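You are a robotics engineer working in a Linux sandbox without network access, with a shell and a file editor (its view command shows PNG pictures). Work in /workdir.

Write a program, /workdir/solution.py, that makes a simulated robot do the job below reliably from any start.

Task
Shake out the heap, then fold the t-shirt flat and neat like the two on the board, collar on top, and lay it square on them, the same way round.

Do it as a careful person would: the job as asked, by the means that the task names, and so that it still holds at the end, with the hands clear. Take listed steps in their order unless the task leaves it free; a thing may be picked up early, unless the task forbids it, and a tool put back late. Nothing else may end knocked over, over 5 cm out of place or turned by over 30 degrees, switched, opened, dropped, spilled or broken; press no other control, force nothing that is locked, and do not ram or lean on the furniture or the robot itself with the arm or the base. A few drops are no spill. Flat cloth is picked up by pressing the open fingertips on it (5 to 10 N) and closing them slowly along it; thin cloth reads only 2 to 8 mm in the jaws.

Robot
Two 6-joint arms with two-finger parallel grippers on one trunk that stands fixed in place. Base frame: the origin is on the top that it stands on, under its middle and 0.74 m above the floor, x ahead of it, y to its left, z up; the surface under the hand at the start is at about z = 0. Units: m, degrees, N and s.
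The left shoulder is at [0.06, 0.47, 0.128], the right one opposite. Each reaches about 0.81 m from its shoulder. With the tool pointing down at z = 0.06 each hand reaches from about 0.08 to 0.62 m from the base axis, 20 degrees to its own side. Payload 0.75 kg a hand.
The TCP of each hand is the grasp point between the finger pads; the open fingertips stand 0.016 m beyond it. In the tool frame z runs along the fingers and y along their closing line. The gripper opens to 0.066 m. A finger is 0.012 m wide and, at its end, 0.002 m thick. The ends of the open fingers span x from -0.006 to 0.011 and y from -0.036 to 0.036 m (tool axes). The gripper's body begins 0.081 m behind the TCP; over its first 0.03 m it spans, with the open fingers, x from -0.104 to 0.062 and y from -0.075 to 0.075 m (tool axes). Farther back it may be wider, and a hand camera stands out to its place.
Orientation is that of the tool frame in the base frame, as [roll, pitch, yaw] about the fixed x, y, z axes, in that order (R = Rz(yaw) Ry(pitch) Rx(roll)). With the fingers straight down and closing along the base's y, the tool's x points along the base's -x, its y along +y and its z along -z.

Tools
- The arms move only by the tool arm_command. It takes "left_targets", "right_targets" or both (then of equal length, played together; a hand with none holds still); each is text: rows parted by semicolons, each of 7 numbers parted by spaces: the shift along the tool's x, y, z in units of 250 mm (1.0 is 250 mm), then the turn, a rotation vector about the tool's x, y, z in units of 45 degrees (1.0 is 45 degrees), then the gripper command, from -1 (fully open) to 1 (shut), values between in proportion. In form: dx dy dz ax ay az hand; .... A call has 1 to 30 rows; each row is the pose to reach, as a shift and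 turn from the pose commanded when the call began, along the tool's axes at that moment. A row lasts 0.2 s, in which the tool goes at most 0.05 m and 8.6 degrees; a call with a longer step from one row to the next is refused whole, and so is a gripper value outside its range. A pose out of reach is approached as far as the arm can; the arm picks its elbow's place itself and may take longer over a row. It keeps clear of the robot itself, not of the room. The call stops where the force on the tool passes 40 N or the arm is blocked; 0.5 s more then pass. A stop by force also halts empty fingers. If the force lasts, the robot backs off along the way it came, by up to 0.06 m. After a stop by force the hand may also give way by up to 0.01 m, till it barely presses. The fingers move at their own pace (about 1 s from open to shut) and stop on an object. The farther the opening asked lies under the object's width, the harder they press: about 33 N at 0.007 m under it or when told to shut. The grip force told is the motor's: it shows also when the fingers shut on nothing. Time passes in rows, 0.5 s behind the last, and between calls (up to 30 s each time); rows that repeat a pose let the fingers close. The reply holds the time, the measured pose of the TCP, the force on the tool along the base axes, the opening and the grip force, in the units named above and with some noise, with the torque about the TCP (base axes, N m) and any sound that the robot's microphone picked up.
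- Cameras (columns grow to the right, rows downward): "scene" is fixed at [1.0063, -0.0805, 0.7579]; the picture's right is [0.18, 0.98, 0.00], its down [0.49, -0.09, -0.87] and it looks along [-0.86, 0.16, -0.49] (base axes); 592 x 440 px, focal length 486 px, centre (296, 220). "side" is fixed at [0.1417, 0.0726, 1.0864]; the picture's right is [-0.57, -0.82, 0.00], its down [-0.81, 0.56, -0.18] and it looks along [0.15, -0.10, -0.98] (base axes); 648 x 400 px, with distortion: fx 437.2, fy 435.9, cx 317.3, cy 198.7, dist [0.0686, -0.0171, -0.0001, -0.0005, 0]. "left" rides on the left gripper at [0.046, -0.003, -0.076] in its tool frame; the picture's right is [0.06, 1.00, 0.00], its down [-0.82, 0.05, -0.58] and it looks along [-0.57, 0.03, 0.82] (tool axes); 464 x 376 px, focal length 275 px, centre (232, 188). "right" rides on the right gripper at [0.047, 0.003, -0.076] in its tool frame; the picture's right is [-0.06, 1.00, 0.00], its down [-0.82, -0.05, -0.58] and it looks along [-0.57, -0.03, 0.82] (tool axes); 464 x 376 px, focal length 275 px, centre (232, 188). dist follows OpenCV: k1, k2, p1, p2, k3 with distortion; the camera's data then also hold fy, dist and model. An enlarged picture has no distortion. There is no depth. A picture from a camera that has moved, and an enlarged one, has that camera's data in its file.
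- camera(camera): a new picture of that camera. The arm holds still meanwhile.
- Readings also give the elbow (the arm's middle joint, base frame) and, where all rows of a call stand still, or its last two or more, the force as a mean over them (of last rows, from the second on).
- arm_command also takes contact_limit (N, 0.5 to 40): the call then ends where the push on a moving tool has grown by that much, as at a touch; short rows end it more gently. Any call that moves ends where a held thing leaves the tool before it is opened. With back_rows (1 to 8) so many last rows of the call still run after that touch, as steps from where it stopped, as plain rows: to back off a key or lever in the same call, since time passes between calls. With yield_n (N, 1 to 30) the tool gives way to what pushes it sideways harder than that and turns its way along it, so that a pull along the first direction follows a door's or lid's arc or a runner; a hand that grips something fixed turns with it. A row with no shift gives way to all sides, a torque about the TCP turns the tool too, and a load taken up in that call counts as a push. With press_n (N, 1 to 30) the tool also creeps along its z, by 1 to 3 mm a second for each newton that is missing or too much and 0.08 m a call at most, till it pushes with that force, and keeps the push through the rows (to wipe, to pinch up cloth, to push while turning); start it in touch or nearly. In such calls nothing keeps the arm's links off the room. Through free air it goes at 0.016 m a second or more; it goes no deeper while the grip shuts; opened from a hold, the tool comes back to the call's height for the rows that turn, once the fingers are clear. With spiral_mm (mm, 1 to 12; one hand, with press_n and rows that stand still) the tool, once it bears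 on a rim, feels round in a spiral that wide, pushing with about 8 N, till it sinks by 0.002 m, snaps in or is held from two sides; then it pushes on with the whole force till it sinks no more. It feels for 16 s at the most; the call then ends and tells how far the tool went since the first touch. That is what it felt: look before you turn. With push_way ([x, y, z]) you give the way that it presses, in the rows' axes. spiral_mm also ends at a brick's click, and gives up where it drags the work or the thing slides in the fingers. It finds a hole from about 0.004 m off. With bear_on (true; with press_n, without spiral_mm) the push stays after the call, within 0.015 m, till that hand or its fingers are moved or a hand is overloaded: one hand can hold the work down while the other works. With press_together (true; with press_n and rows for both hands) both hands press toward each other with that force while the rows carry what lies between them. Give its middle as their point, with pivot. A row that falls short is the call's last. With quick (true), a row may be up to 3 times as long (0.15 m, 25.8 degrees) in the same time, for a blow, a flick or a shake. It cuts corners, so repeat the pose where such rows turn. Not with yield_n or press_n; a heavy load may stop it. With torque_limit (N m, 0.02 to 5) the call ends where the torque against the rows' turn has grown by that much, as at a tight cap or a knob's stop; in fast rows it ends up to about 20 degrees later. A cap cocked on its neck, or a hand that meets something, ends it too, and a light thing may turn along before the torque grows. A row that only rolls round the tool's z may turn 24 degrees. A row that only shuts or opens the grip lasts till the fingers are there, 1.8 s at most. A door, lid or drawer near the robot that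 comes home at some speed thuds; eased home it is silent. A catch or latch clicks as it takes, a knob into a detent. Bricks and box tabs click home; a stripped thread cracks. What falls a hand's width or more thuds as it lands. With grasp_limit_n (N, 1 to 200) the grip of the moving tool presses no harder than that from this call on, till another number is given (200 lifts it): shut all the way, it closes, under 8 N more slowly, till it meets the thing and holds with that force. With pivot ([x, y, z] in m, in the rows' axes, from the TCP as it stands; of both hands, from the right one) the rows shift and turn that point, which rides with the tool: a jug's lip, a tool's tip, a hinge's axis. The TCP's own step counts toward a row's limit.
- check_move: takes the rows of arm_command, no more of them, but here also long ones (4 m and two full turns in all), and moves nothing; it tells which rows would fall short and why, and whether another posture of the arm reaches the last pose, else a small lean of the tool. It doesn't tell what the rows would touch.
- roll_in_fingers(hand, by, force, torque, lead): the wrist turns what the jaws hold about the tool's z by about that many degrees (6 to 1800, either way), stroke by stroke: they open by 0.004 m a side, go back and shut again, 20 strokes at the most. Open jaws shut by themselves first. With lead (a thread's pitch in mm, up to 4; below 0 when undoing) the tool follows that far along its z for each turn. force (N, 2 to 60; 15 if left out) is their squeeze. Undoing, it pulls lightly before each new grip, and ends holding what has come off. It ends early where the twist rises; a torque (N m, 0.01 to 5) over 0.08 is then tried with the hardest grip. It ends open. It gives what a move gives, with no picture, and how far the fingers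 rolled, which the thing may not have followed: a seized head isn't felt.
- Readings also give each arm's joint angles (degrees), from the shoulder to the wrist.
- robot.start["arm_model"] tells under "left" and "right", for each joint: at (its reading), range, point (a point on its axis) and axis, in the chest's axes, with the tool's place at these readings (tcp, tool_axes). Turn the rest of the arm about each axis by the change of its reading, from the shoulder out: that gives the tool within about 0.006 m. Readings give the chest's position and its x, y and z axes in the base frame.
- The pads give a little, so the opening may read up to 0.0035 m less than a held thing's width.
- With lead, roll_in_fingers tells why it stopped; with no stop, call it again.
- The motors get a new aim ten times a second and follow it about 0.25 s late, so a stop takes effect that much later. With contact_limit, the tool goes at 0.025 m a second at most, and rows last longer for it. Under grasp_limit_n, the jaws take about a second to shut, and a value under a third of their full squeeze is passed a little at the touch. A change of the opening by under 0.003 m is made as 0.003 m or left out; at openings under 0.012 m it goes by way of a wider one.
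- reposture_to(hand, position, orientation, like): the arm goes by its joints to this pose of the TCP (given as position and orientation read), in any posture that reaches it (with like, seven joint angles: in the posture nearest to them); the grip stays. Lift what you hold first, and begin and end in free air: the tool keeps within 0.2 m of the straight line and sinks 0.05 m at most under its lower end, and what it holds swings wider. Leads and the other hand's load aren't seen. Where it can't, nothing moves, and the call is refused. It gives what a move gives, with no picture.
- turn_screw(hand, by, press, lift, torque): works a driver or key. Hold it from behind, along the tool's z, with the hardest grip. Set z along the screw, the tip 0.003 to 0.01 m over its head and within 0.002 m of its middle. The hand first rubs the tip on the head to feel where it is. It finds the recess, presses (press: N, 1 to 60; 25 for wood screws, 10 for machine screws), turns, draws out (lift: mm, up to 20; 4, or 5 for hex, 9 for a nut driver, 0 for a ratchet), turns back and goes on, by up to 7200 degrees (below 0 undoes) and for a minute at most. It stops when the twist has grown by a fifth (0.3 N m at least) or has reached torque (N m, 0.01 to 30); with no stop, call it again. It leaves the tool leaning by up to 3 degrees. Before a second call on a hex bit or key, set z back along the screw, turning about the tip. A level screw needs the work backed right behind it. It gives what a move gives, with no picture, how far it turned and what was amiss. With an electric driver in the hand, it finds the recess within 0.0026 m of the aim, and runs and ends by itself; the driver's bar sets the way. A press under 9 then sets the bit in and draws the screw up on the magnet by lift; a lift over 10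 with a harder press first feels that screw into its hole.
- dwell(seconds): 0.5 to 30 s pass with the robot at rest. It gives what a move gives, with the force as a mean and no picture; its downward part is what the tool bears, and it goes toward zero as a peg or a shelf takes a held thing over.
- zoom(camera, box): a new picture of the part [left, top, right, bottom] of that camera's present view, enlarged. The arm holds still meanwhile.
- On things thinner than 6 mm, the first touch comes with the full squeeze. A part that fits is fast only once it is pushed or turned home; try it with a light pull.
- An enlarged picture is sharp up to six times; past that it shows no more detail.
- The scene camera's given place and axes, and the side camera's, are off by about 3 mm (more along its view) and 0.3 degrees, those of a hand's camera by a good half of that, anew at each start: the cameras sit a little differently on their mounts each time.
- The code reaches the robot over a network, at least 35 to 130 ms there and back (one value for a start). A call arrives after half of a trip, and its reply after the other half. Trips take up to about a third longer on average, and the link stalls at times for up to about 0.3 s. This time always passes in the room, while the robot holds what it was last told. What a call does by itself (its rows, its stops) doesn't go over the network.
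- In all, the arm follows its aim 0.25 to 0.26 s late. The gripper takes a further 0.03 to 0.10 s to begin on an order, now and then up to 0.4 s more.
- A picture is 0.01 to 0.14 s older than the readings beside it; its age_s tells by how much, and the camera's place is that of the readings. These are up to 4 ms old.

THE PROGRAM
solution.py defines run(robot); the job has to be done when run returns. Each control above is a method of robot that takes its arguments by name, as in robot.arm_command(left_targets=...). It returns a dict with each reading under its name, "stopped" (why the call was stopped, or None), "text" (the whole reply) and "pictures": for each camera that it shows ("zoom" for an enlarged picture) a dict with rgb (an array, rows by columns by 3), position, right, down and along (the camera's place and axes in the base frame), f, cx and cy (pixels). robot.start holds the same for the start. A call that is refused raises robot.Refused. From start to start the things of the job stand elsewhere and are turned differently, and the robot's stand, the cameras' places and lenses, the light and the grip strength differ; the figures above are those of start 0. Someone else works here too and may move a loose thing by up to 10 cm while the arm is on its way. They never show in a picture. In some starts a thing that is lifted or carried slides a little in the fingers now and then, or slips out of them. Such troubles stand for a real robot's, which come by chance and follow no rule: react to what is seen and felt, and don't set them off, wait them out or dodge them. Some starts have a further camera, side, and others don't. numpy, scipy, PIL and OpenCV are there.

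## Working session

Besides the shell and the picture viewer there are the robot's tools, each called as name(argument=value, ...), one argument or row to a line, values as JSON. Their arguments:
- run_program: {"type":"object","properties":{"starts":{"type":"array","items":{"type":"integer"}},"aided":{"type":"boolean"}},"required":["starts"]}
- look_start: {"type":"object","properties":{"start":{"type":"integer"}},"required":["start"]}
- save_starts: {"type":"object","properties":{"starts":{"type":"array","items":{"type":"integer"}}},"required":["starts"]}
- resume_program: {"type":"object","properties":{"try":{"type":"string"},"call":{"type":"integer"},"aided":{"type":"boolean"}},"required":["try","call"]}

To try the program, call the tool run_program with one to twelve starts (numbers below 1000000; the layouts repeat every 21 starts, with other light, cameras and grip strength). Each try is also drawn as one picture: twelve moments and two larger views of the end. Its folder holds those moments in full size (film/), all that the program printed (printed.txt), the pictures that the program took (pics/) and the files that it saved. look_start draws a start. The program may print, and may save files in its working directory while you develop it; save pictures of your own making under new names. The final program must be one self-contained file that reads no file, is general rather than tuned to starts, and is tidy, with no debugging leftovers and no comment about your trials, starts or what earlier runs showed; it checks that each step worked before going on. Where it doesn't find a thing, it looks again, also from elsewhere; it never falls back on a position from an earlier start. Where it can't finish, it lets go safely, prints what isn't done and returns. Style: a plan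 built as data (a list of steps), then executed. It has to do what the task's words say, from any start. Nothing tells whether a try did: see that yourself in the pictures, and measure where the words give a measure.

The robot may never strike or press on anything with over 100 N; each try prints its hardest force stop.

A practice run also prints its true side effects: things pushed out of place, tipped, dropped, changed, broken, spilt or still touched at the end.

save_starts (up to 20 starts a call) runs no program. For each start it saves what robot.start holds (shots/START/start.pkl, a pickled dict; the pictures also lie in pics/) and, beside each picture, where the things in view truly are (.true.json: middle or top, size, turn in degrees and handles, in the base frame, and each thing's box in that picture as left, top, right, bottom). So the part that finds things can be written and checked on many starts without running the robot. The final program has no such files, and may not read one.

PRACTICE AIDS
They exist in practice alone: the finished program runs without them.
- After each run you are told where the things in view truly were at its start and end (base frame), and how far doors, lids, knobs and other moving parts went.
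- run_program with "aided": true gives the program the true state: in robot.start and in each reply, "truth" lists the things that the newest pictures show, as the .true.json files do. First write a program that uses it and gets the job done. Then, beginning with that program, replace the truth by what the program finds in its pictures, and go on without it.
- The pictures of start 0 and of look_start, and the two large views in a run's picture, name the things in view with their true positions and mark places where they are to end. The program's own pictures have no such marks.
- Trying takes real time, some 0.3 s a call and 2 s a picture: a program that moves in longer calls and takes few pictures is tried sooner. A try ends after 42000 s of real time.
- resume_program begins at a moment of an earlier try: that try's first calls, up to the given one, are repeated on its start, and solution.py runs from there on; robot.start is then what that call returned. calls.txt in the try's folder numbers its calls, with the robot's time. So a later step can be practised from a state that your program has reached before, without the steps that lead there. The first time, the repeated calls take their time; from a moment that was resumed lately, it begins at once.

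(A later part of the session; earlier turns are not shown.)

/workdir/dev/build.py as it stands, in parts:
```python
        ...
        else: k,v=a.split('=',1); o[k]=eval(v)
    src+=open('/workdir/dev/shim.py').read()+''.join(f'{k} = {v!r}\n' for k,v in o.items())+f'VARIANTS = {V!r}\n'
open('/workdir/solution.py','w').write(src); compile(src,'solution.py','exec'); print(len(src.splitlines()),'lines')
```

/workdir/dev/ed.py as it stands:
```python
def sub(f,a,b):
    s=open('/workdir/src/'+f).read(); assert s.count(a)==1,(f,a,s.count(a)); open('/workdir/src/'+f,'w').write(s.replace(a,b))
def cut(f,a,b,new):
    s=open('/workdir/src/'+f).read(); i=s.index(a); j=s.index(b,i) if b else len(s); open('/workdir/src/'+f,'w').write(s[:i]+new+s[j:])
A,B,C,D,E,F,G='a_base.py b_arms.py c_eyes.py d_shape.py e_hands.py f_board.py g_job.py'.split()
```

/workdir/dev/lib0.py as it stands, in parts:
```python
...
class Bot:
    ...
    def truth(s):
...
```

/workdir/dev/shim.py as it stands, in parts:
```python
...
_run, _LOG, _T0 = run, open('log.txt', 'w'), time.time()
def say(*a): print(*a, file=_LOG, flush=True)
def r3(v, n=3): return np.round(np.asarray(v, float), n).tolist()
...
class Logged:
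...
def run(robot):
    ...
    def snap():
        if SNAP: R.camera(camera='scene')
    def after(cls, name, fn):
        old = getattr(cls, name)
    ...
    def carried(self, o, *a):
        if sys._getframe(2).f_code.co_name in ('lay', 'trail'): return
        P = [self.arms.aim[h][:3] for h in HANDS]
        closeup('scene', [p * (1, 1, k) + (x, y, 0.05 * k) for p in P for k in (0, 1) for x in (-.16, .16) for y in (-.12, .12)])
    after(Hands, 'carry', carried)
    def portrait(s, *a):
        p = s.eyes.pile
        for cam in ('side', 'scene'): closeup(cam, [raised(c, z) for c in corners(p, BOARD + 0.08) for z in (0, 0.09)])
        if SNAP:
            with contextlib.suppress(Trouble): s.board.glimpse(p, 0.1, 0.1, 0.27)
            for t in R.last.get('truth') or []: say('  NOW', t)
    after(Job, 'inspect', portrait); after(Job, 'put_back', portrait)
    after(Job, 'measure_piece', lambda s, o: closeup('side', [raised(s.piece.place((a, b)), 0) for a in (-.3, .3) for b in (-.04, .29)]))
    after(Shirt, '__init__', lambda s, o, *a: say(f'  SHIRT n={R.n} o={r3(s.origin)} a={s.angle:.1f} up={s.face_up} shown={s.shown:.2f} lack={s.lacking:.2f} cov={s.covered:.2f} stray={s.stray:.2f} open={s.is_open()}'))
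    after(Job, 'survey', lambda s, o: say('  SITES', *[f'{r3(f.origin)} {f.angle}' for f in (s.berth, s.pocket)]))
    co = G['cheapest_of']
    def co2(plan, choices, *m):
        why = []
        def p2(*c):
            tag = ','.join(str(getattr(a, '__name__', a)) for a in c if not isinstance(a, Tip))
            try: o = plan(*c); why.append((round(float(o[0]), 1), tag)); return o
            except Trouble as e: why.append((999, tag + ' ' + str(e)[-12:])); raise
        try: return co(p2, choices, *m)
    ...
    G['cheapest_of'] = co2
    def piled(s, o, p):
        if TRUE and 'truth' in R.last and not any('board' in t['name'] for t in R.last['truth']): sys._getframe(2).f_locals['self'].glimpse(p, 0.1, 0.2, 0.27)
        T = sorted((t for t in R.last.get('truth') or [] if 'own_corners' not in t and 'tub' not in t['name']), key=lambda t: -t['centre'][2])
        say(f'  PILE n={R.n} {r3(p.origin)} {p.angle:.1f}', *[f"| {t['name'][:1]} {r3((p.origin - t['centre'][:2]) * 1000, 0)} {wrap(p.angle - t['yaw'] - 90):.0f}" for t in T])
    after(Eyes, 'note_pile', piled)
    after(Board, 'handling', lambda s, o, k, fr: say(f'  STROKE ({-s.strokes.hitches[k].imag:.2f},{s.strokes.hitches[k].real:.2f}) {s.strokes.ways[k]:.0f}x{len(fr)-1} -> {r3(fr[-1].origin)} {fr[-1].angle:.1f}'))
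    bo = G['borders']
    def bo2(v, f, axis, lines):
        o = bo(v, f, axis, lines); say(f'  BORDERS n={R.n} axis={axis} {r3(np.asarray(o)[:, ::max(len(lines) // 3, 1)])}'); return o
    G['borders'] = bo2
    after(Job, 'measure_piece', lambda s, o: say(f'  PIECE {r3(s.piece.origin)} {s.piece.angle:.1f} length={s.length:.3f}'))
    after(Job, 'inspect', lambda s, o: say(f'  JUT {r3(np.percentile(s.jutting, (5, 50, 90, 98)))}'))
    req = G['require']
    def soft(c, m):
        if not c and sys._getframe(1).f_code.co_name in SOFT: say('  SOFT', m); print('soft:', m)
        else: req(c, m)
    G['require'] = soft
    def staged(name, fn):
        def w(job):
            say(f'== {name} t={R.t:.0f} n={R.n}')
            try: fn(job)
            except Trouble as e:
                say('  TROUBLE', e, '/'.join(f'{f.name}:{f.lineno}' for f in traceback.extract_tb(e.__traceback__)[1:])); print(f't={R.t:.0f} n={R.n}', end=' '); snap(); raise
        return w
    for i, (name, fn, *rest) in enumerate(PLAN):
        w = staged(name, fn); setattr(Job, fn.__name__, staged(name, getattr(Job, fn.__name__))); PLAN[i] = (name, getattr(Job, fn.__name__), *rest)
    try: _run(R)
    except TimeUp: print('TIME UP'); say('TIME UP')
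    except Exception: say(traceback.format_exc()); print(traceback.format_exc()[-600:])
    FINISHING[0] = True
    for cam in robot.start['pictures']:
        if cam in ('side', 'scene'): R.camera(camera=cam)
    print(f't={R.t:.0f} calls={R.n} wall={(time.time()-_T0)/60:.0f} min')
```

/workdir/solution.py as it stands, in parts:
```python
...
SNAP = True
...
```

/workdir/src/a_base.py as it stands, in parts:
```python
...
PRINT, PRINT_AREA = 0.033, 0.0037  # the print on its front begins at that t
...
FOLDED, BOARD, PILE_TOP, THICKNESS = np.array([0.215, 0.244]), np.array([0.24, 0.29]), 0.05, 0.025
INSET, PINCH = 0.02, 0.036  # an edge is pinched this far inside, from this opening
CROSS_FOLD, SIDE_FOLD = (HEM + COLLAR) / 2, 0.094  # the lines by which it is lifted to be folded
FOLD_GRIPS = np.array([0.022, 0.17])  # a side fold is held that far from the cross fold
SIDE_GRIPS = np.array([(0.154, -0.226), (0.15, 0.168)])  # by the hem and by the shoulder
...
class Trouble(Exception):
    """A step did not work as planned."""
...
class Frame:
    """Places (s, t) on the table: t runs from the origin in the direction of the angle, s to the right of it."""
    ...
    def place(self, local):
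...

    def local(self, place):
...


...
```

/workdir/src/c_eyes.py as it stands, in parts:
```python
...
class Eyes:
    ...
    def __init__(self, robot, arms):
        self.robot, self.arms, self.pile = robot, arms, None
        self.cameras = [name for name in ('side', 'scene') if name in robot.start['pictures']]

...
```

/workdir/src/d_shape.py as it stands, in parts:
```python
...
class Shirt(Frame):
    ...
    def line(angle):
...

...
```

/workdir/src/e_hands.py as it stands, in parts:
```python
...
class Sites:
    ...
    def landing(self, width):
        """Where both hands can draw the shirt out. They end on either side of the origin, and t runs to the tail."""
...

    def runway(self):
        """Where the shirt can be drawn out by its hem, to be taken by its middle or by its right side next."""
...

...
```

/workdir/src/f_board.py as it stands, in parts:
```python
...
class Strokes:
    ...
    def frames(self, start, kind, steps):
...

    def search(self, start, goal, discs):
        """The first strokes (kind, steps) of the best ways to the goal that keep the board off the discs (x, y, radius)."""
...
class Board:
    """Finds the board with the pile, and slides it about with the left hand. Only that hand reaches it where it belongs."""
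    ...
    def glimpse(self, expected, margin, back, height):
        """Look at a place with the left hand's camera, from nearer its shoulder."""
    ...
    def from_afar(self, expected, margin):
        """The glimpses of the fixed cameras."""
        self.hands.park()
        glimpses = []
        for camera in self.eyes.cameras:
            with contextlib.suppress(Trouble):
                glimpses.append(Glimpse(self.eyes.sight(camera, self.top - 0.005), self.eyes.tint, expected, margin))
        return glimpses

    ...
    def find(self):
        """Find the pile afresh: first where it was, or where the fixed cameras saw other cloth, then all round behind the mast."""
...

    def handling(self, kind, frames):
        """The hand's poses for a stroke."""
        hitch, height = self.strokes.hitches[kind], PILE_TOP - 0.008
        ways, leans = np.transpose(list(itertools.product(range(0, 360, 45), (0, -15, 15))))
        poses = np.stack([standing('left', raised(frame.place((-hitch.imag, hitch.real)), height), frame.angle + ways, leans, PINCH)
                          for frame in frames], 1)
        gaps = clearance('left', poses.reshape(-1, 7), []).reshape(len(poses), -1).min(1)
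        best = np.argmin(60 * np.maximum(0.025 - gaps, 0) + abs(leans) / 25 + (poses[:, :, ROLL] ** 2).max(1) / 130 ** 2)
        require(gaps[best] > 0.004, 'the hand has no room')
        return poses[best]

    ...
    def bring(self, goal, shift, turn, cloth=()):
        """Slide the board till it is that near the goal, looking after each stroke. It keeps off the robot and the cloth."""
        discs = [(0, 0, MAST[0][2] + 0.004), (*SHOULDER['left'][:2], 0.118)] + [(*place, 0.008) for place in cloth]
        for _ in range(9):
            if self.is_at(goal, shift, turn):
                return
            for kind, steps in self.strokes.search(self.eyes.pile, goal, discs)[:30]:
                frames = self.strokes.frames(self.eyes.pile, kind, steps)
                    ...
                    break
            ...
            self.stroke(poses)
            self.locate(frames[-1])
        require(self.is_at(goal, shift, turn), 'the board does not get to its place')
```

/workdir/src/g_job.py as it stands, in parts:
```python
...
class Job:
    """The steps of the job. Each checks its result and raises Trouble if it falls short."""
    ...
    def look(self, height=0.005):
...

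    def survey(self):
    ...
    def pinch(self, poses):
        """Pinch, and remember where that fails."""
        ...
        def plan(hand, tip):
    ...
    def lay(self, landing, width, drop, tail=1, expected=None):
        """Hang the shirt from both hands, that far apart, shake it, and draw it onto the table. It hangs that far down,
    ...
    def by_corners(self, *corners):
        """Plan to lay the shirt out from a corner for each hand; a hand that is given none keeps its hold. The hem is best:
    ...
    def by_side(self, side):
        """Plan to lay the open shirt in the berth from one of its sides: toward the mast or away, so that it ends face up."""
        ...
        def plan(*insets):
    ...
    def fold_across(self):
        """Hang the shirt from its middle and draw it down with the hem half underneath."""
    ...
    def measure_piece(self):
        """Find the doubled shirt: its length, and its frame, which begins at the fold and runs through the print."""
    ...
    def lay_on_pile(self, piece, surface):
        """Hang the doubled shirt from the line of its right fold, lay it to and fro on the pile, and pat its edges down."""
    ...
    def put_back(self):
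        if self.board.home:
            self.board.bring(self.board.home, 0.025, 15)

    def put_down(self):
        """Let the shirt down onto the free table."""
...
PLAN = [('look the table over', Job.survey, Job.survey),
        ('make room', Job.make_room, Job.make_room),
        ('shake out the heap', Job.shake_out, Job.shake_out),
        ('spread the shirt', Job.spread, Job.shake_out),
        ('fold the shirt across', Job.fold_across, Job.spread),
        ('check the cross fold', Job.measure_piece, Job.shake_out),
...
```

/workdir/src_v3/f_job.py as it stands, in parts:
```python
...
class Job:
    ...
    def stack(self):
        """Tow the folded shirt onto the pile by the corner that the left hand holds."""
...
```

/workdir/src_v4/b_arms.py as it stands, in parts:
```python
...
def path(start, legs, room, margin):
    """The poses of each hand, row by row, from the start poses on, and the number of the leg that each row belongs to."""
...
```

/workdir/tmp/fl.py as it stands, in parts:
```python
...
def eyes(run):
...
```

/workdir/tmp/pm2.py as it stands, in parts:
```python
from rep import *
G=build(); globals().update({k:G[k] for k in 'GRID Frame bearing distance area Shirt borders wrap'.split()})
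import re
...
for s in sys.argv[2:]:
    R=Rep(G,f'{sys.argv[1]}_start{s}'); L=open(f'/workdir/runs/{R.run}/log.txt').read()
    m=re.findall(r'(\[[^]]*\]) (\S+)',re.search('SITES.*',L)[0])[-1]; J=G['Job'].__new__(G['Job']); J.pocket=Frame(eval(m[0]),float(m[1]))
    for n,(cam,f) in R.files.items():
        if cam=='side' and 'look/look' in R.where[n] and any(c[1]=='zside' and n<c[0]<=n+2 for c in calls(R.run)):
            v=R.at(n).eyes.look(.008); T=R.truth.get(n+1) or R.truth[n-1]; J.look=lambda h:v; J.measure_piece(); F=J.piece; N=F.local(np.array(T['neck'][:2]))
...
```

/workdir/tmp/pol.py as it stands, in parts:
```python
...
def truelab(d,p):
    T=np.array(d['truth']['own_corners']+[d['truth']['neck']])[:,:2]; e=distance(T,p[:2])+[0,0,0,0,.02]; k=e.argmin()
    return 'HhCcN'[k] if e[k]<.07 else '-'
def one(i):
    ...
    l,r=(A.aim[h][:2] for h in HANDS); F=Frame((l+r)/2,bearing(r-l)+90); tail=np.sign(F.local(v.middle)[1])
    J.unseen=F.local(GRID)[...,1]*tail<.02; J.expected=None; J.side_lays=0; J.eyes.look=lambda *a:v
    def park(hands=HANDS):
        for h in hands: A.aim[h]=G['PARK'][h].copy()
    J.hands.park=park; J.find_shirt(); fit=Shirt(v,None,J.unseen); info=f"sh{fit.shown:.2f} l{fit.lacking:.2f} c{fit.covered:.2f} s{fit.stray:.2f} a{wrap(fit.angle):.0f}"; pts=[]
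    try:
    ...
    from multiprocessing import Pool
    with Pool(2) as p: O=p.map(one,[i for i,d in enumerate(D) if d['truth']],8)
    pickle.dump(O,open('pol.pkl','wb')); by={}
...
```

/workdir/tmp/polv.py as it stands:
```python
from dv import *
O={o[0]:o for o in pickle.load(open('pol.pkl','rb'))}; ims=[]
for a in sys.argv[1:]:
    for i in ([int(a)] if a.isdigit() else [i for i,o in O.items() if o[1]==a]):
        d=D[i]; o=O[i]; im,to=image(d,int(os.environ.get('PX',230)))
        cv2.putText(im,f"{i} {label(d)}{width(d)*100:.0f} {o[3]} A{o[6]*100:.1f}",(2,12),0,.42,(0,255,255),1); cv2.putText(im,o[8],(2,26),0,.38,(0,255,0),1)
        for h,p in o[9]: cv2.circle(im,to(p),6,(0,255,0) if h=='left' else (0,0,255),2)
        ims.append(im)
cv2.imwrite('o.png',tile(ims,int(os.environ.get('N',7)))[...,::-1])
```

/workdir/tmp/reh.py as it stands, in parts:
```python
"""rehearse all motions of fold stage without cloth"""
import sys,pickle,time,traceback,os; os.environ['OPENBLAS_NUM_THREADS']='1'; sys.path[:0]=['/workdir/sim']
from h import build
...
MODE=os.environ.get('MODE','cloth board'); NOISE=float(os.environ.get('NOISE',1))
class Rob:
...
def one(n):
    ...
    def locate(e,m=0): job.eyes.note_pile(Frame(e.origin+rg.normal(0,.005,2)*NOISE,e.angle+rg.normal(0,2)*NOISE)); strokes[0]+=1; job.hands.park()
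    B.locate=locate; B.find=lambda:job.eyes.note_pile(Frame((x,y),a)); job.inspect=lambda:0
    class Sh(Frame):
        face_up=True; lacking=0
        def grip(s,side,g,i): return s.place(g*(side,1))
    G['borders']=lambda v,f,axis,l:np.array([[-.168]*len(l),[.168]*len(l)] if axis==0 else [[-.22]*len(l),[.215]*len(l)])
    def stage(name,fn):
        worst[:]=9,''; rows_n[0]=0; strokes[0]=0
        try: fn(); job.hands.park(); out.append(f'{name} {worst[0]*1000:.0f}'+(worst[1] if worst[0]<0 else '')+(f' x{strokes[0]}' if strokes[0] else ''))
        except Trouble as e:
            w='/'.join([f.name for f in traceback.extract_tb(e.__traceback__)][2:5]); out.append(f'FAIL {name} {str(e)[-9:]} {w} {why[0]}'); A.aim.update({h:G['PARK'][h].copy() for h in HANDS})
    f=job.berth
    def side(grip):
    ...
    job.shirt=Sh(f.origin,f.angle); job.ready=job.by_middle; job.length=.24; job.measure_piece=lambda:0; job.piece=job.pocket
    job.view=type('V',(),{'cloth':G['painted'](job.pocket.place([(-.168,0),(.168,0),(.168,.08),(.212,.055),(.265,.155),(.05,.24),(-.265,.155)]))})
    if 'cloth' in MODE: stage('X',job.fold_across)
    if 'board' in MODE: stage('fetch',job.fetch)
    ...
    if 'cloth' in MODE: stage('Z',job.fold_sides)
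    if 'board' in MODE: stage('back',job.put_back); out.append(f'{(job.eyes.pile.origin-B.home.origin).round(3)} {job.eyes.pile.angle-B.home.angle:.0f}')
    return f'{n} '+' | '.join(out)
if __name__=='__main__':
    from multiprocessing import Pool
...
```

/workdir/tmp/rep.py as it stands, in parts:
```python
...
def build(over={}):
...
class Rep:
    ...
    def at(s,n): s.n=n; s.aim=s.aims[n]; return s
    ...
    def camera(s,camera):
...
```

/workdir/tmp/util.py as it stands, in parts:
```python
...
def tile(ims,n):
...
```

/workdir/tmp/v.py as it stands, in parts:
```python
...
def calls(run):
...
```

View /workdir/tmp/o.png

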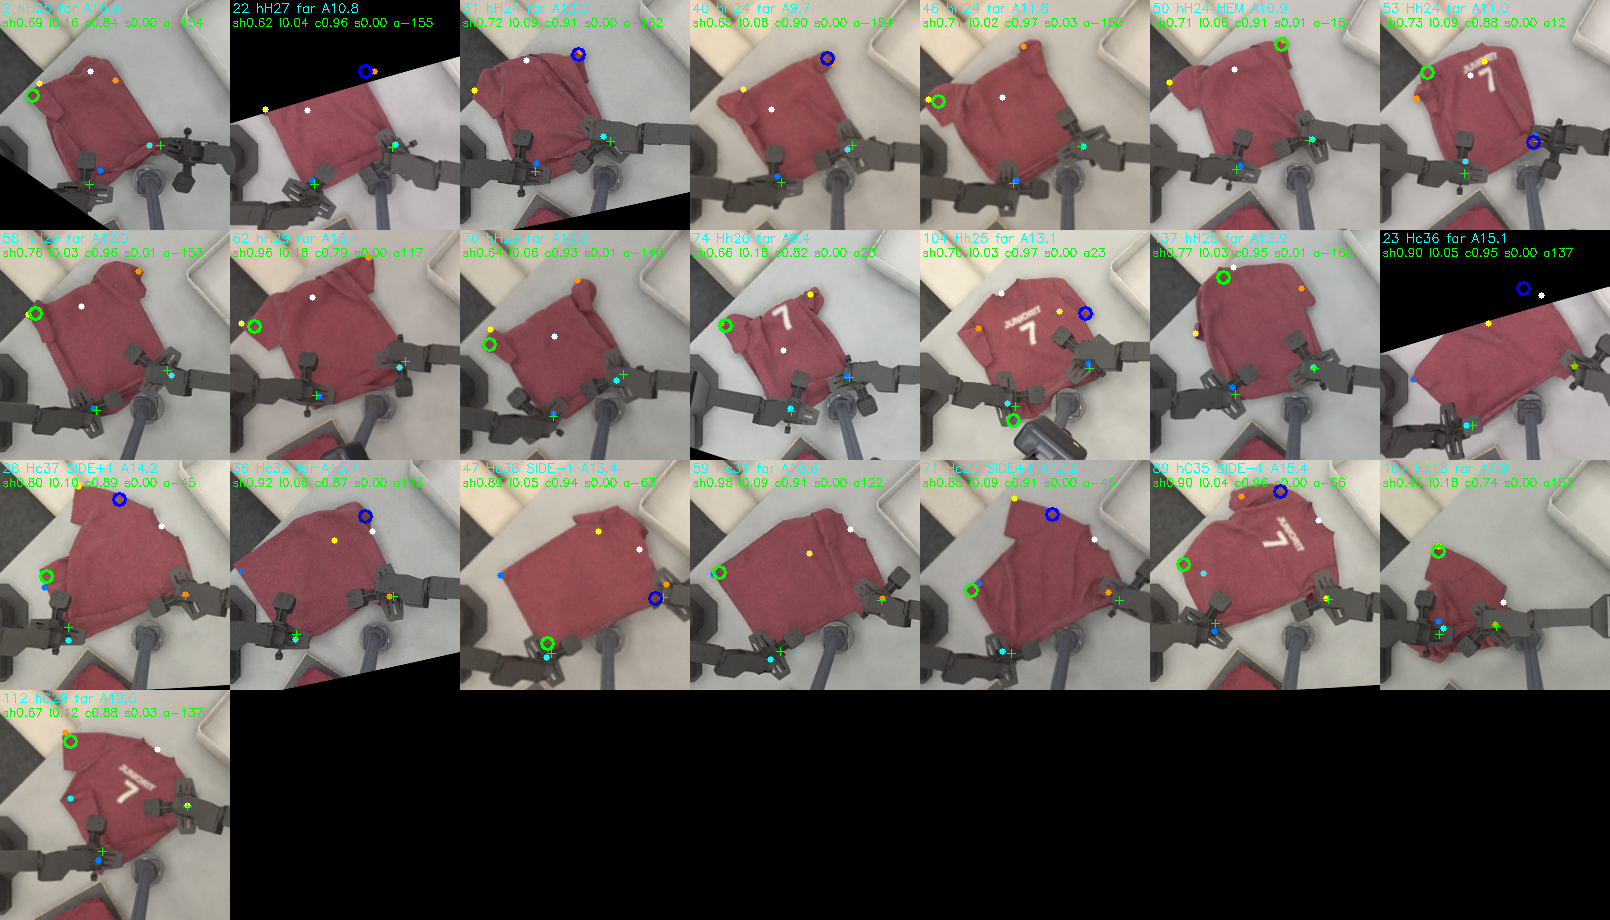

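```bash
cd /workdir/tmp; sed -i "s/J.expected=None; J.side_lays=0/J.expected=Frame(F.place((0,.226)),F.angle) if cls(d)=='H' or os.environ.get('EXP') else None; J.side_lays=0/; s/fit=Shirt(v,None,J.unseen)/fit=Shirt(v,J.expected,J.unseen)/; s/\[i for i,d in enumerate(D) if d\['truth'\]\]/[i for i,d in enumerate(D) if d['truth'] and (cls(d) in sys.argv[1:] or len(sys.argv)<2)]/" pol.py; EXP=1 python pol.py; python polv.py H
```

```text
Nm 0:far/cH 1:HEM/hH 12:far/cH 19:HEM/Hh 29:far/ch 30:HEM/hH 48:HEM/Hh 49:HEM/hH 54:HEM/Hh 55:far/Nh 81:far/cH 91:HEM/-h 92:HEM/-H 127:far/CHR 138:far/CH
H 2:far/CH 22:far/hc 31:far/hc 40:far/hc 46:far/CH*o 50:HEM/cH 53:far/-h*o 58:SIDE-1/Hc*o 62:far/Cc*o 70:far/CH 74:far/ch 104:SIDE+1/h-*o 137:SIDE-1/Hc*o
N 3:far/hC 9:far/HN 10:SIDE+1/h-*o 15:HEM/Hh 26:HEM/h- 66:far/hc 80:SIDE+1/h-*o 84:far/hC 96:HEM/Hh 99:HEM/Hh 103:HEM/Hh 111:HEM/hH 135:SIDE+1/hC*o 136:HEM/hH
rest 4:far/hN 13:HEM/hH* 20:far/cC 32:far/C- 34:HEM/c- 37:SIDE-1/-h*o 41:far/-H 42:far/-c 45:HEM/Hh 60:far/cC 64:HEM/cH 77:far/C- 78:far/NH 82:far/hc 85:far/hN 87:HEM/Hh 90:far/N- 93:far/-c 95:HEM/hH* 115:SIDE+1/h-*o 118:far/-c 119:far/CH 123:far/c- 128:far/Cc*o 131:HEM/h- 134:HEM/hC 139:far/NH 140:far/cH
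Dm 5:HEM/hH 44:far/cC 51:HEM/hH 68:HEM/Hh 72:far/cH 105:far/Cc 116:far/Hh 125:far/NH 129:far/cC 133:SIDE+1/hC*o 142:far/Cc
Sm 6:HEM/Hh 7:far/Nh 18:HEM/Hh 21:HEM/hH 33:far/CH 39:HEM/hH 43:HEM/hH*o 52:HEM/Hh 57:HEM/Hh 61:HEM/Hh*o 69:HEM/hH 73:far/CH 117:far/CH 124:far/CH 126:far/CH 132:far/ch 141:far/CH
D 8:far/h- 16:far/cC 27:HEM/--* 63:far/Cc 67:far/-c 75:SIDE-1/Hc*o 83:far/Cc 88:far/HN 94:far/Cc 97:far/cC 100:far/cC 109:far/Cc 114:far/cC 120:far/Cc 121:far/Cc
C 11:HEM/Hh* 14:HEM/Hh* 17:HEM/hH* 24:HEM/hH* 25:HEM/hH* 35:HEM/hH* 38:HEM/Hh*o 56:HEM/Ch 65:HEM/hH* 76:HEM/Hh* 79:far/CH 86:HEM/Hc 98:HEM/hH* 101:HEM/Hh*o 102:HEM/hH* 106:far/CHR 108:far/CH 110:HEM/hH* 113:HEM/Hh* 122:far/CH 130:far/HC 143:HEM/hH*
S 23:far/H- 28:SIDE+1/h-*o 36:far/H- 47:SIDE-1/Hc*o 59:far/hc 71:SIDE+1/h-*o 89:SIDE-1/H-*o 107:far/Cc 112:far/cC
```

View /workdir/tmp/o.png

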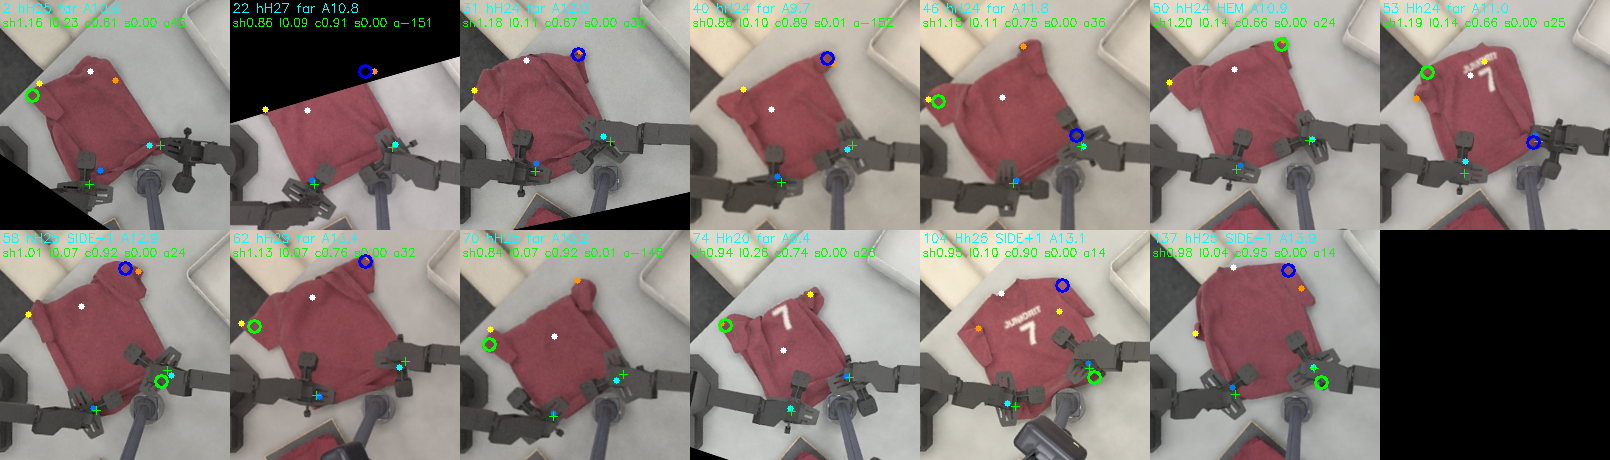

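```bash
cd /workdir; cat > tmp/edit2.py <<'EOF'
from ed import *
sub(F,'''    def handling(self, kind, frames):''','''    def track(self, expected):
        """Find the pile where it is expected, or else afresh."""
        try:
            self.locate(expected)
        except Trouble:
            self.find()

    def handling(self, kind, frames):''')
sub(F,"            self.locate(frames[-1])\n","            self.track(frames[-1])\n")
sub(G,'''        self.hands.park()
        self.put_back()
''','''        if self.board.home:
            self.board.track(self.eyes.pile)
            self.put_back()
''')
EOF
PYTHONPATH=dev python tmp/edit2.py
python - <<'EOF'
s=open('/workdir/dev/shim.py').read()
a=s.index("    after(Job, 'survey'"); b=s.index("    def piled(")
s=s[:a]+'''    after(Job, 'survey', lambda s, o: say('  SITES', *[f'{r3(f.origin)} {f.angle}' for f in (s.runway, s.berth, s.pocket)]))
    co = G['cheapest_of']
    def co2(plans, *m):
        why = []
        def p2(plan, *c):
            tag = plan.__name__ + ':' + ','.join('-' if a is None else ('H' if a.is_hem else 'q' if a.is_square else 'o') if isinstance(a, Tip) else str(a) for a in c)
            try: o = plan(*c); why.append((round(float(o[0]), 1), tag)); return o
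            except Trouble as e: why.append((999, tag + ' ' + str(e)[-12:])); raise
        try: return co([(p2, *p) for p in plans], *m)
        finally: say('  CHOICE', sys._getframe(1).f_code.co_name, sorted(why)[:4], [w[1] for w in why if w[0] == 999 and ('side' in w[1] or 'H,H' in w[1])][:4])
    G['cheapest_of'] = co2
    def before(cls, name, fn):
        old = getattr(cls, name)
        def w(self, *a, **k):
            fn(self, *a); return old(self, *a, **k)
        setattr(cls, name, w)
    before(Job, 'lay', lambda s, landing, *a: say(f"  LAY n={R.n} t={R.t:.0f} {'far' if landing is None else 'hem' if landing is s.runway else 'side'} {a[:3]}"))
    bm = Job.by_middle
    def bm2(s):
        try: return bm(s)
        except Trouble as e: say('  MIDDLE', e); raise
    Job.by_middle = bm2
'''+s[b:]
s=s.replace('''    after(Job, 'inspect', lambda s, o: say(f'  JUT {r3(np.percentile(s.jutting, (5, 50, 90, 98)))}'))\n''','''    def judged(s, o):
        say(f'  JUDGE n={R.n} shown={o[0] / PRINT_AREA:.2f} off={r3(o[1])} jut={o[2]:.4f}'); portrait(s)
    after(Board, 'judge', judged)\n''')
s=s.replace("    after(Job, 'inspect', portrait); after(Job, 'put_back', portrait)\n","    after(Job, 'put_back', lambda s, o: s.board.top > PILE_TOP and portrait(s.board))\n    before0 = Board.pat\n    def pat2(s, *a):\n        s.hands.park(); portrait(s, near=False); return before0(s, *a)\n    Board.pat = pat2\n")
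s=s.replace("def portrait(s, *a):","def portrait(s, near=True):").replace("        if SNAP:\n            with contextlib.suppress(Trouble): s.board.glimpse(p, 0.1, 0.1, 0.27)","        if SNAP and near:\n            with contextlib.suppress(Trouble): s.glimpse(p, 0.1, 0.1, 0.27)")
s=s.replace("in ('lay', 'trail'): return","in ('lay', 'trail', 'put_down'): return")
a=s.index("    for i, (name, fn, *rest)"); b=s.index("    try: _run(R)")
s=s[:a]+'''    new = {fn: staged(name, getattr(Job, fn.__name__)) for name, fn, _ in PLAN}
    PLAN[:] = [(name, new[fn], new[back]) for name, fn, back in PLAN]
'''+s[b:]
open('/workdir/dev/shim.py','w').write(s)
s=open('/workdir/tmp/reh.py').read()
a=s.index("    class Sh(Frame):"); b=s.index("    def stage(name,fn):")
s=s[:a]+'''    class Sh(Frame):
        lacking=0
        def __init__(s,f,up=True): super().__init__(f.origin+rg.normal(0,.008,2)*NOISE,f.angle+rg.normal(0,3)*NOISE); s.face_up=up; s.marks=s.place([(0,G['PRINT'])])
        def side_grips(s,side): return s.place(G['SIDE_GRIPS']*(side,1))
    G['borders']=lambda v,f,axis,l:np.array([[-.168]*len(l),[.168]*len(l)] if axis==0 else [[-.24]*len(l),[.21]*len(l)])
    job.side_lays=0
'''+s[b:]
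a=s.index("    f=job.berth"); b=s.index("    job.view=type('V',(),{'cloth':G['painted']")
s=s[:a]+'''    f=job.berth; hem=Frame(job.runway.place((0,.226)),job.runway.angle)
    def side(f,up):
        job.shirt=Sh(f,up); ok=[]
        for sd in(-1,1):
            try: ok.append(job.by_side(sd))
            except Trouble: pass
        if not ok: raise Trouble('no side')
        c,poses,how=min(ok,key=lambda p:p[0]); out.append(f'{len(ok)}{how[3]:+d}'); job.hands.pinch(poses,None); job.lay(*how)
    def hemlay():
        F=S.landing(.5); T=G['Tip']; e=((.2,0),(0,.2)); tips=[T(F.place((s,.3)),-F.axes[1],.5,e) for s in(-.15,.15)]
        c,poses,how=job.by_corners(*tips); job.hands.pinch(poses,None); job.lay(*how)
    def mid(f):
        job.shirt=Sh(f); job.find_shirt=lambda:0; job.fold_across()
    job.hands.park()
    if 'lays' in MODE:
        stage('H',hemlay); stage('Hup',lambda:side(hem,True)); stage('Hdn',lambda:side(hem,False)); stage('Bup',lambda:side(f,True)); stage('Bdn',lambda:side(f,False)); stage('HX',lambda:mid(hem))
    job.length=.24; job.measure_piece=lambda:0; job.piece=job.pocket
'''+s[b:]
s=s.replace("stage('X',job.fold_across)","stage('X',lambda:mid(f))").replace("    if 'board' in MODE: stage('back'","    if 'cloth' in MODE: stage('re',lambda:job.lay_on_pile(Frame(job.eyes.pile.place((0,-.12)),job.eyes.pile.angle),.056))\n    if 'board' in MODE: stage('back'")
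open('/workdir/tmp/reh.py','w').write(s)
EOF
time MODE="lays" python tmp/reh.py | cut -c1-420
```

```text
0 H 8 | 1+1 | Hup 11 | 1-1 | Hdn 6 | 2-1 | Bup 7 | 2-1 | Bdn 7 | HX 27
1 H 4 | 1+1 | Hup -1r:[pinch, move][ 0.52 -0.    0.15][34 31 37] | 1-1 | Hdn 1 | 2-1 | Bup 1 | 1-1 | Bdn 1 | HX 18
2 H 21 | 1+1 | Hup 3 | 1-1 | Hdn 7 | 2-1 | Bup 10 | 2-1 | Bdn 10 | HX 27
3 H 14 | 1+1 | Hup 14 | 1-1 | Hdn 9 | 2-1 | Bup 6 | 2-1 | Bdn 13 | HX 22
4 H 10 | 1+1 | Hup 11 | 1-1 | Hdn 2 | 2-1 | Bup 16 | 2-1 | Bdn 16 | HX 10
5 H 4 | 1+1 | Hup 10 | 1-1 | Hdn 6 | 2-1 | Bup 6 | 2-1 | Bdn 17 | HX -1r:[pinch, move][ 0.3  -0.01  0.15][ -7   6 -40]
6 H 18 | 1+1 | Hup -1r:[pinch, move][ 0.51 -0.03  0.15][23 14 29] | 1-1 | Hdn -2l:[pinch, move][ 0.13 -0.15  0.15][ 22 -16 -35] | 2-1 | Bup 0 | 1-1 | Bdn 0 | HX 24
7 H 3 | 1+1 | Hup 16 | 1-1 | Hdn 9 | 2-1 | Bup 9 | 2-1 | Bdn 9 | HX 17
8 H 18 | 1+1 | Hup 1 | 1-1 | Hdn 3 | 2-1 | Bup 6 | 2-1 | Bdn 5 | HX 24
9 H 3 | 1+1 | Hup 0 | 1-1 | Hdn -1r:[pinch, move][0.49 0.02 0.01][17  5 16] | 2-1 | Bup 8 | 2-1 | Bdn 8 | HX 16
10 FAIL H the hands by_corners/hold/pinches l[0.3  0.27 0.  ] 40/40 r3 r[0.43 0.   0.  ] -6/37 r2 | 1+1 | Hup 3 | 1-1 | Hdn 4 | 2-1 | Bup -2r:[pinch, move][0.44 0.1  0.15][40 23 25] | 2-1 | Bdn 15 | HX 18
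11 H 1 | 1+1 | Hup 15 | 1-1 | Hdn 14 | 2-1 | Bup 15 | 2-1 | Bdn 17 | HX 16
12 FAIL H the hands by_corners/hold/pinches l[0.33 0.28 0.  ] 40/40 r2 r[0.44 0.   0.  ] -13/37 r1 | FAIL Hup no side side l[ 0.12 -0.1   0.  ] 37/39 r1 r[0.48 0.06 0.  ] -1/29 r1 | FAIL Hdn no side side l[ 0.08 -0.07  0.  ] 34/34 r0 r[0.46 0.05 0.  ] -5/31 r4 | 1+1 | Bup 21 | 1-1 | Bdn -1r:[park, move][0.4  0.06 0.17][ 24   0 -63] | HX 6
13 H 17 | 1+1 | Hup 16 | 1-1 | Hdn 5 | 2-1 | Bup 10 | 2-1 | Bdn 10 | HX 5
14 H 12 | 1+1 | Hup 4 | 1-1 | Hdn 8 | 2-1 | Bup 1 | 2-1 | Bdn 8 | HX 24
15 H 5 | 1+1 | Hup -2r:[pinch, move][ 0.51 -0.02  0.15][24 13 28] | 1-1 | Hdn -1l:[pinch, move][ 0.11 -0.11  0.04][  0   0 -95] | 2-1 | Bup 3 | 2-1 | Bdn 3 | HX 27
16 H 10 | 1+1 | Hup 3 | 1-1 | Hdn 1 | 2-1 | Bup 13 | 2-1 | Bdn 16 | HX -2r:[park, move][0.2  0.12 0.17][18 15 32]
17 H 3 | 1+1 | Hup 5 | 1-1 | Hdn -1r:[park, move][0.41 0.07 0.17][ 27   0 106] | 2-1 | Bup -1r:[park, move][0.41 0.07 0.17][ 27   0 -21] | 2-1 | Bdn 11 | HX -1r:[park, move][0.2  0.12 0.17][18 16 30]
18 FAIL H ree table by_corners/hold/require  | 1+1 | Hup -2r:[pinch, move][0.48 0.07 0.04][27  2  4] | 1-1 | Hdn 0 | 1+1 | Bup 8 | 1-1 | Bdn 0 | HX 8
19 FAIL H the hands by_corners/hold/pinches l[0.29 0.25 0.  ] 40/40 r2 r[ 0.38 -0.03  0.  ] -1/40 r4 | 1+1 | Hup 1 | 1-1 | Hdn 1 | 2-1 | Bup 1 | 2-1 | Bdn 14 | HX 15
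20 H 2 | 1+1 | Hup 15 | 1-1 | Hdn 6 | 2-1 | Bup 17 | 2-1 | Bdn 19 | HX -1r:[pinch, move][ 0.3  -0.04  0.15][-13  12 -41]
real	0m39.495s
user	1m15.726s
sys	0m0.763s
```

```bash
cd /workdir/tmp; cat > sites3.py <<'EOF'
import sys; sys.path[:0]=['/workdir/sim']
from reh import *
import cv2
from util import tile
def draw(n):
    G=build(eval(os.environ.get('OVER','{}'))); job=G['Job'](Rob(n)); job.hands.park=lambda *a:0; job.survey(); S=job.sites; Frame=G['Frame']
    p=job.eyes.robot.start['pictures']['scene']; px=int(os.environ.get('PX',390)); c=(.17,.05); w=.9
    k=(np.arange(px)+.5)/px*w; P=np.stack(np.meshgrid(c[0]+w/2-k,c[1]+w/2-k,indexing='ij'),-1)
    im=np.zeros((px,px,3),'u1')
    for cam in('scene','side'):
        p=job.eyes.robot.start['pictures'][cam]; u,v=G['project'](p,G['raised'](P,0)); ok=(u>0)&(v>0)&(u<p['rgb'].shape[1]-1)&(v<p['rgb'].shape[0]-1)
        im[ok]=cv2.remap(p['rgb'],u.astype('f4'),v.astype('f4'),1)[ok]
    r=G['lookup'](job.eyes.room,P); im[abs(r)<.002]=(0,0,0); im[abs(G['lookup'](S.access['right'],P))<.002]=(0,0,255)
    to=lambda q:np.stack([(c[1]+w/2-q[:,1])/w*px,(c[0]+w/2-q[:,0])/w*px],1).astype(np.int32)
    half=np.array([(0,-.24),(.168,-.24),(.168,.06),(.212,.035),(.265,.135),(.168,.185),(.054,.22),(0,.2)]); T=np.vstack([half,half[::-1]*(-1,1)])
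    L=S.landing(.5)
    for f,col,pts in[(Frame(job.runway.place((0,.226)),job.runway.angle),(0,200,0),T),(job.berth,(255,255,0),T),(job.pocket,(255,0,255),np.maximum(T+(0,.01),(-1,0))),(L,(0,255,255),np.array([(-.25,0),(.25,0),(.168,.1),(.168,.33),(-.168,.33),(-.168,.1)]))]:
        cv2.polylines(im,[to(f.place(pts))],True,col,1)
    cv2.putText(im,str(n),(3,18),0,.7,(255,0,0),2); return im
if __name__=='__main__':
    from multiprocessing import Pool
    with Pool(2) as p: ims=p.map(draw,[int(a) for a in sys.argv[1:]])
    cv2.imwrite('o.png',tile(ims,int(os.environ.get('N',4)))[...,::-1])
EOF
python sites3.py 10 12 18 19 5 6 1 0
```

```text
(no output)
```

View /workdir/tmp/o.png

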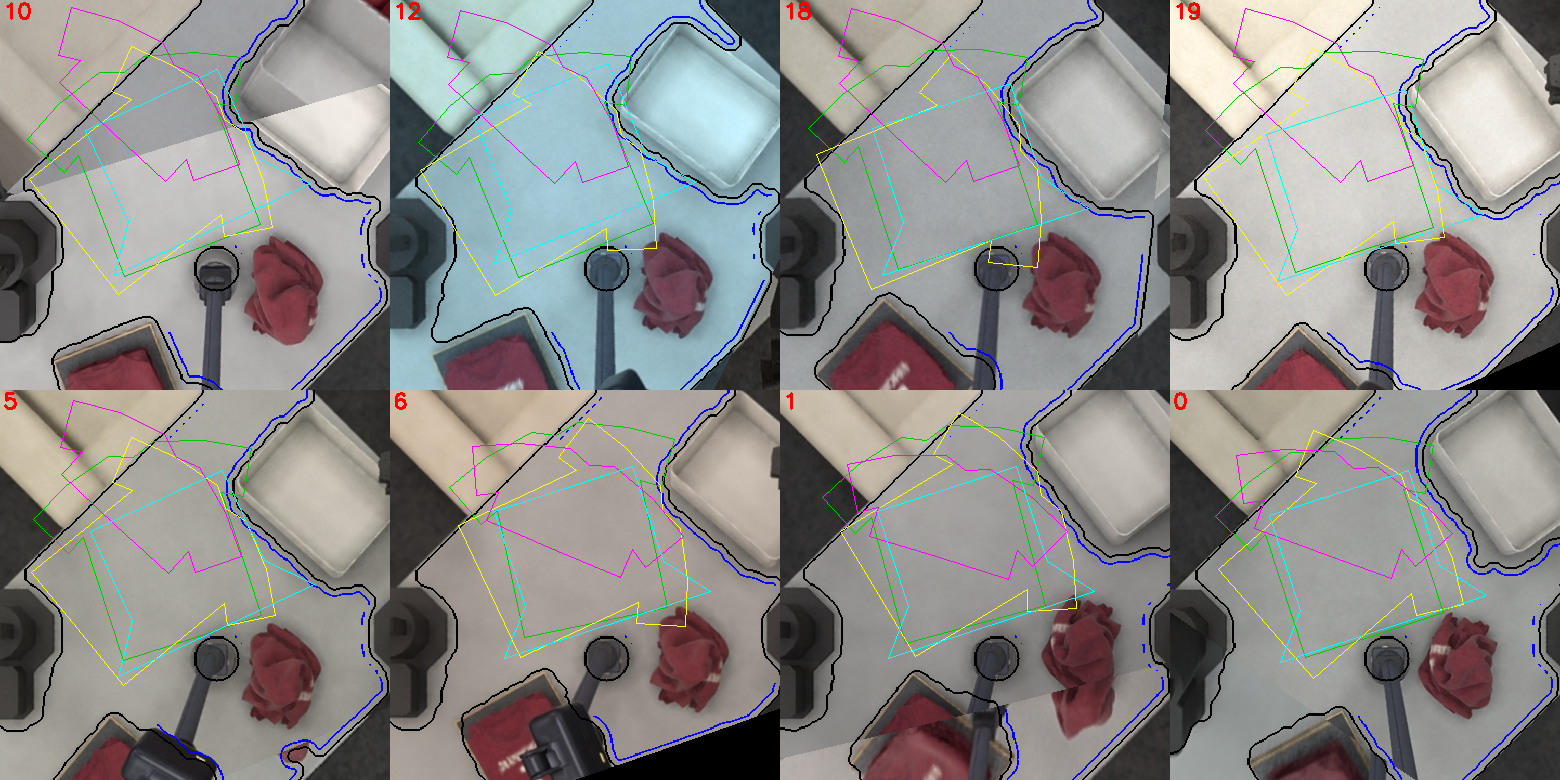

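```bash
cd /workdir/tmp; cat > pm3.py <<'EOF'
from rep import *
G=build(); globals().update({k:G[k] for k in 'GRID Frame bearing distance area Shirt borders wrap'.split()})
import re
ims=[]; G['require']=lambda c,m:c or print('  !',m)
for s in sys.argv[2:]:
    R=Rep(G,f'{sys.argv[1]}_start{s}'); L=open(f'/workdir/runs/{R.run}/log.txt').read()
    m=re.findall(r'(\[[^]]*\]) (\S+)',re.search('SITES.*',L)[0])[-1]; J=G['Job'].__new__(G['Job']); J.pocket=Frame(eval(m[0]),float(m[1]))
    for n,(cam,f) in R.files.items():
        if cam=='side' and 'look/look' in R.where[n] and any(c[1]=='zside' and n<c[0]<=n+2 for c in calls(R.run)):
            v=R.at(n).eyes.look(.008); T=R.truth.get(n+1) or R.truth[n-1]; J.look=lambda h:v; J.measure_piece(); F=J.piece
            px=380; w=.6; k=(np.arange(px)+.5)/px*w; P=F.place(np.stack(np.meshgrid(k-w/2,.12+w/2-k),-1)); im=np.zeros((px,px,3),'u1')
            for m in(n+1,n):
                p=R.at(m).camera('scene' if m>n else 'side')['pictures']; p=next(iter(p.values())); u,vv=G['project'](p,G['raised'](P,.008)); ok=(u>0)&(vv>0)&(u<p['rgb'].shape[1]-1)&(vv<p['rgb'].shape[0]-1)
                im[ok]=cv2.remap(p['rgb'],(u-.5).astype('f4'),(vv-.5).astype('f4'),1)[ok]
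            im[G['lookup'](v.marks,P)]=(255,255,0); im[abs(G['lookup'](R.eyes.room,P))<.0015]=0; to=lambda q:(int((q[0]+w/2)/w*px),int((.12+w/2-q[1])/w*px))
            cv2.line(im,to((0,0)),to((0,J.length)),(0,255,0),1)
            for t in G['FOLD_GRIPS']: cv2.circle(im,to((G['SIDE_FOLD'],t)),4,(0,255,0),1)
            for q,col in zip(T['own_corners']+[T['neck']],[(0,255,255),(0,120,255),(255,255,0),(255,150,0),(255,255,255)]): cv2.circle(im,to(F.local(q[:2])),3,col,-1)
            cv2.putText(im,f'{s} {n} L{J.length:.3f}',(3,14),0,.5,(0,255,255),1); ims.append(im); break
cv2.imwrite('o.png',tile(ims,4)[...,::-1])
EOF
python pm3.py 016 21 22 23 26 28 29 31 39
```

```text
  ! the shirt is not doubled square
```

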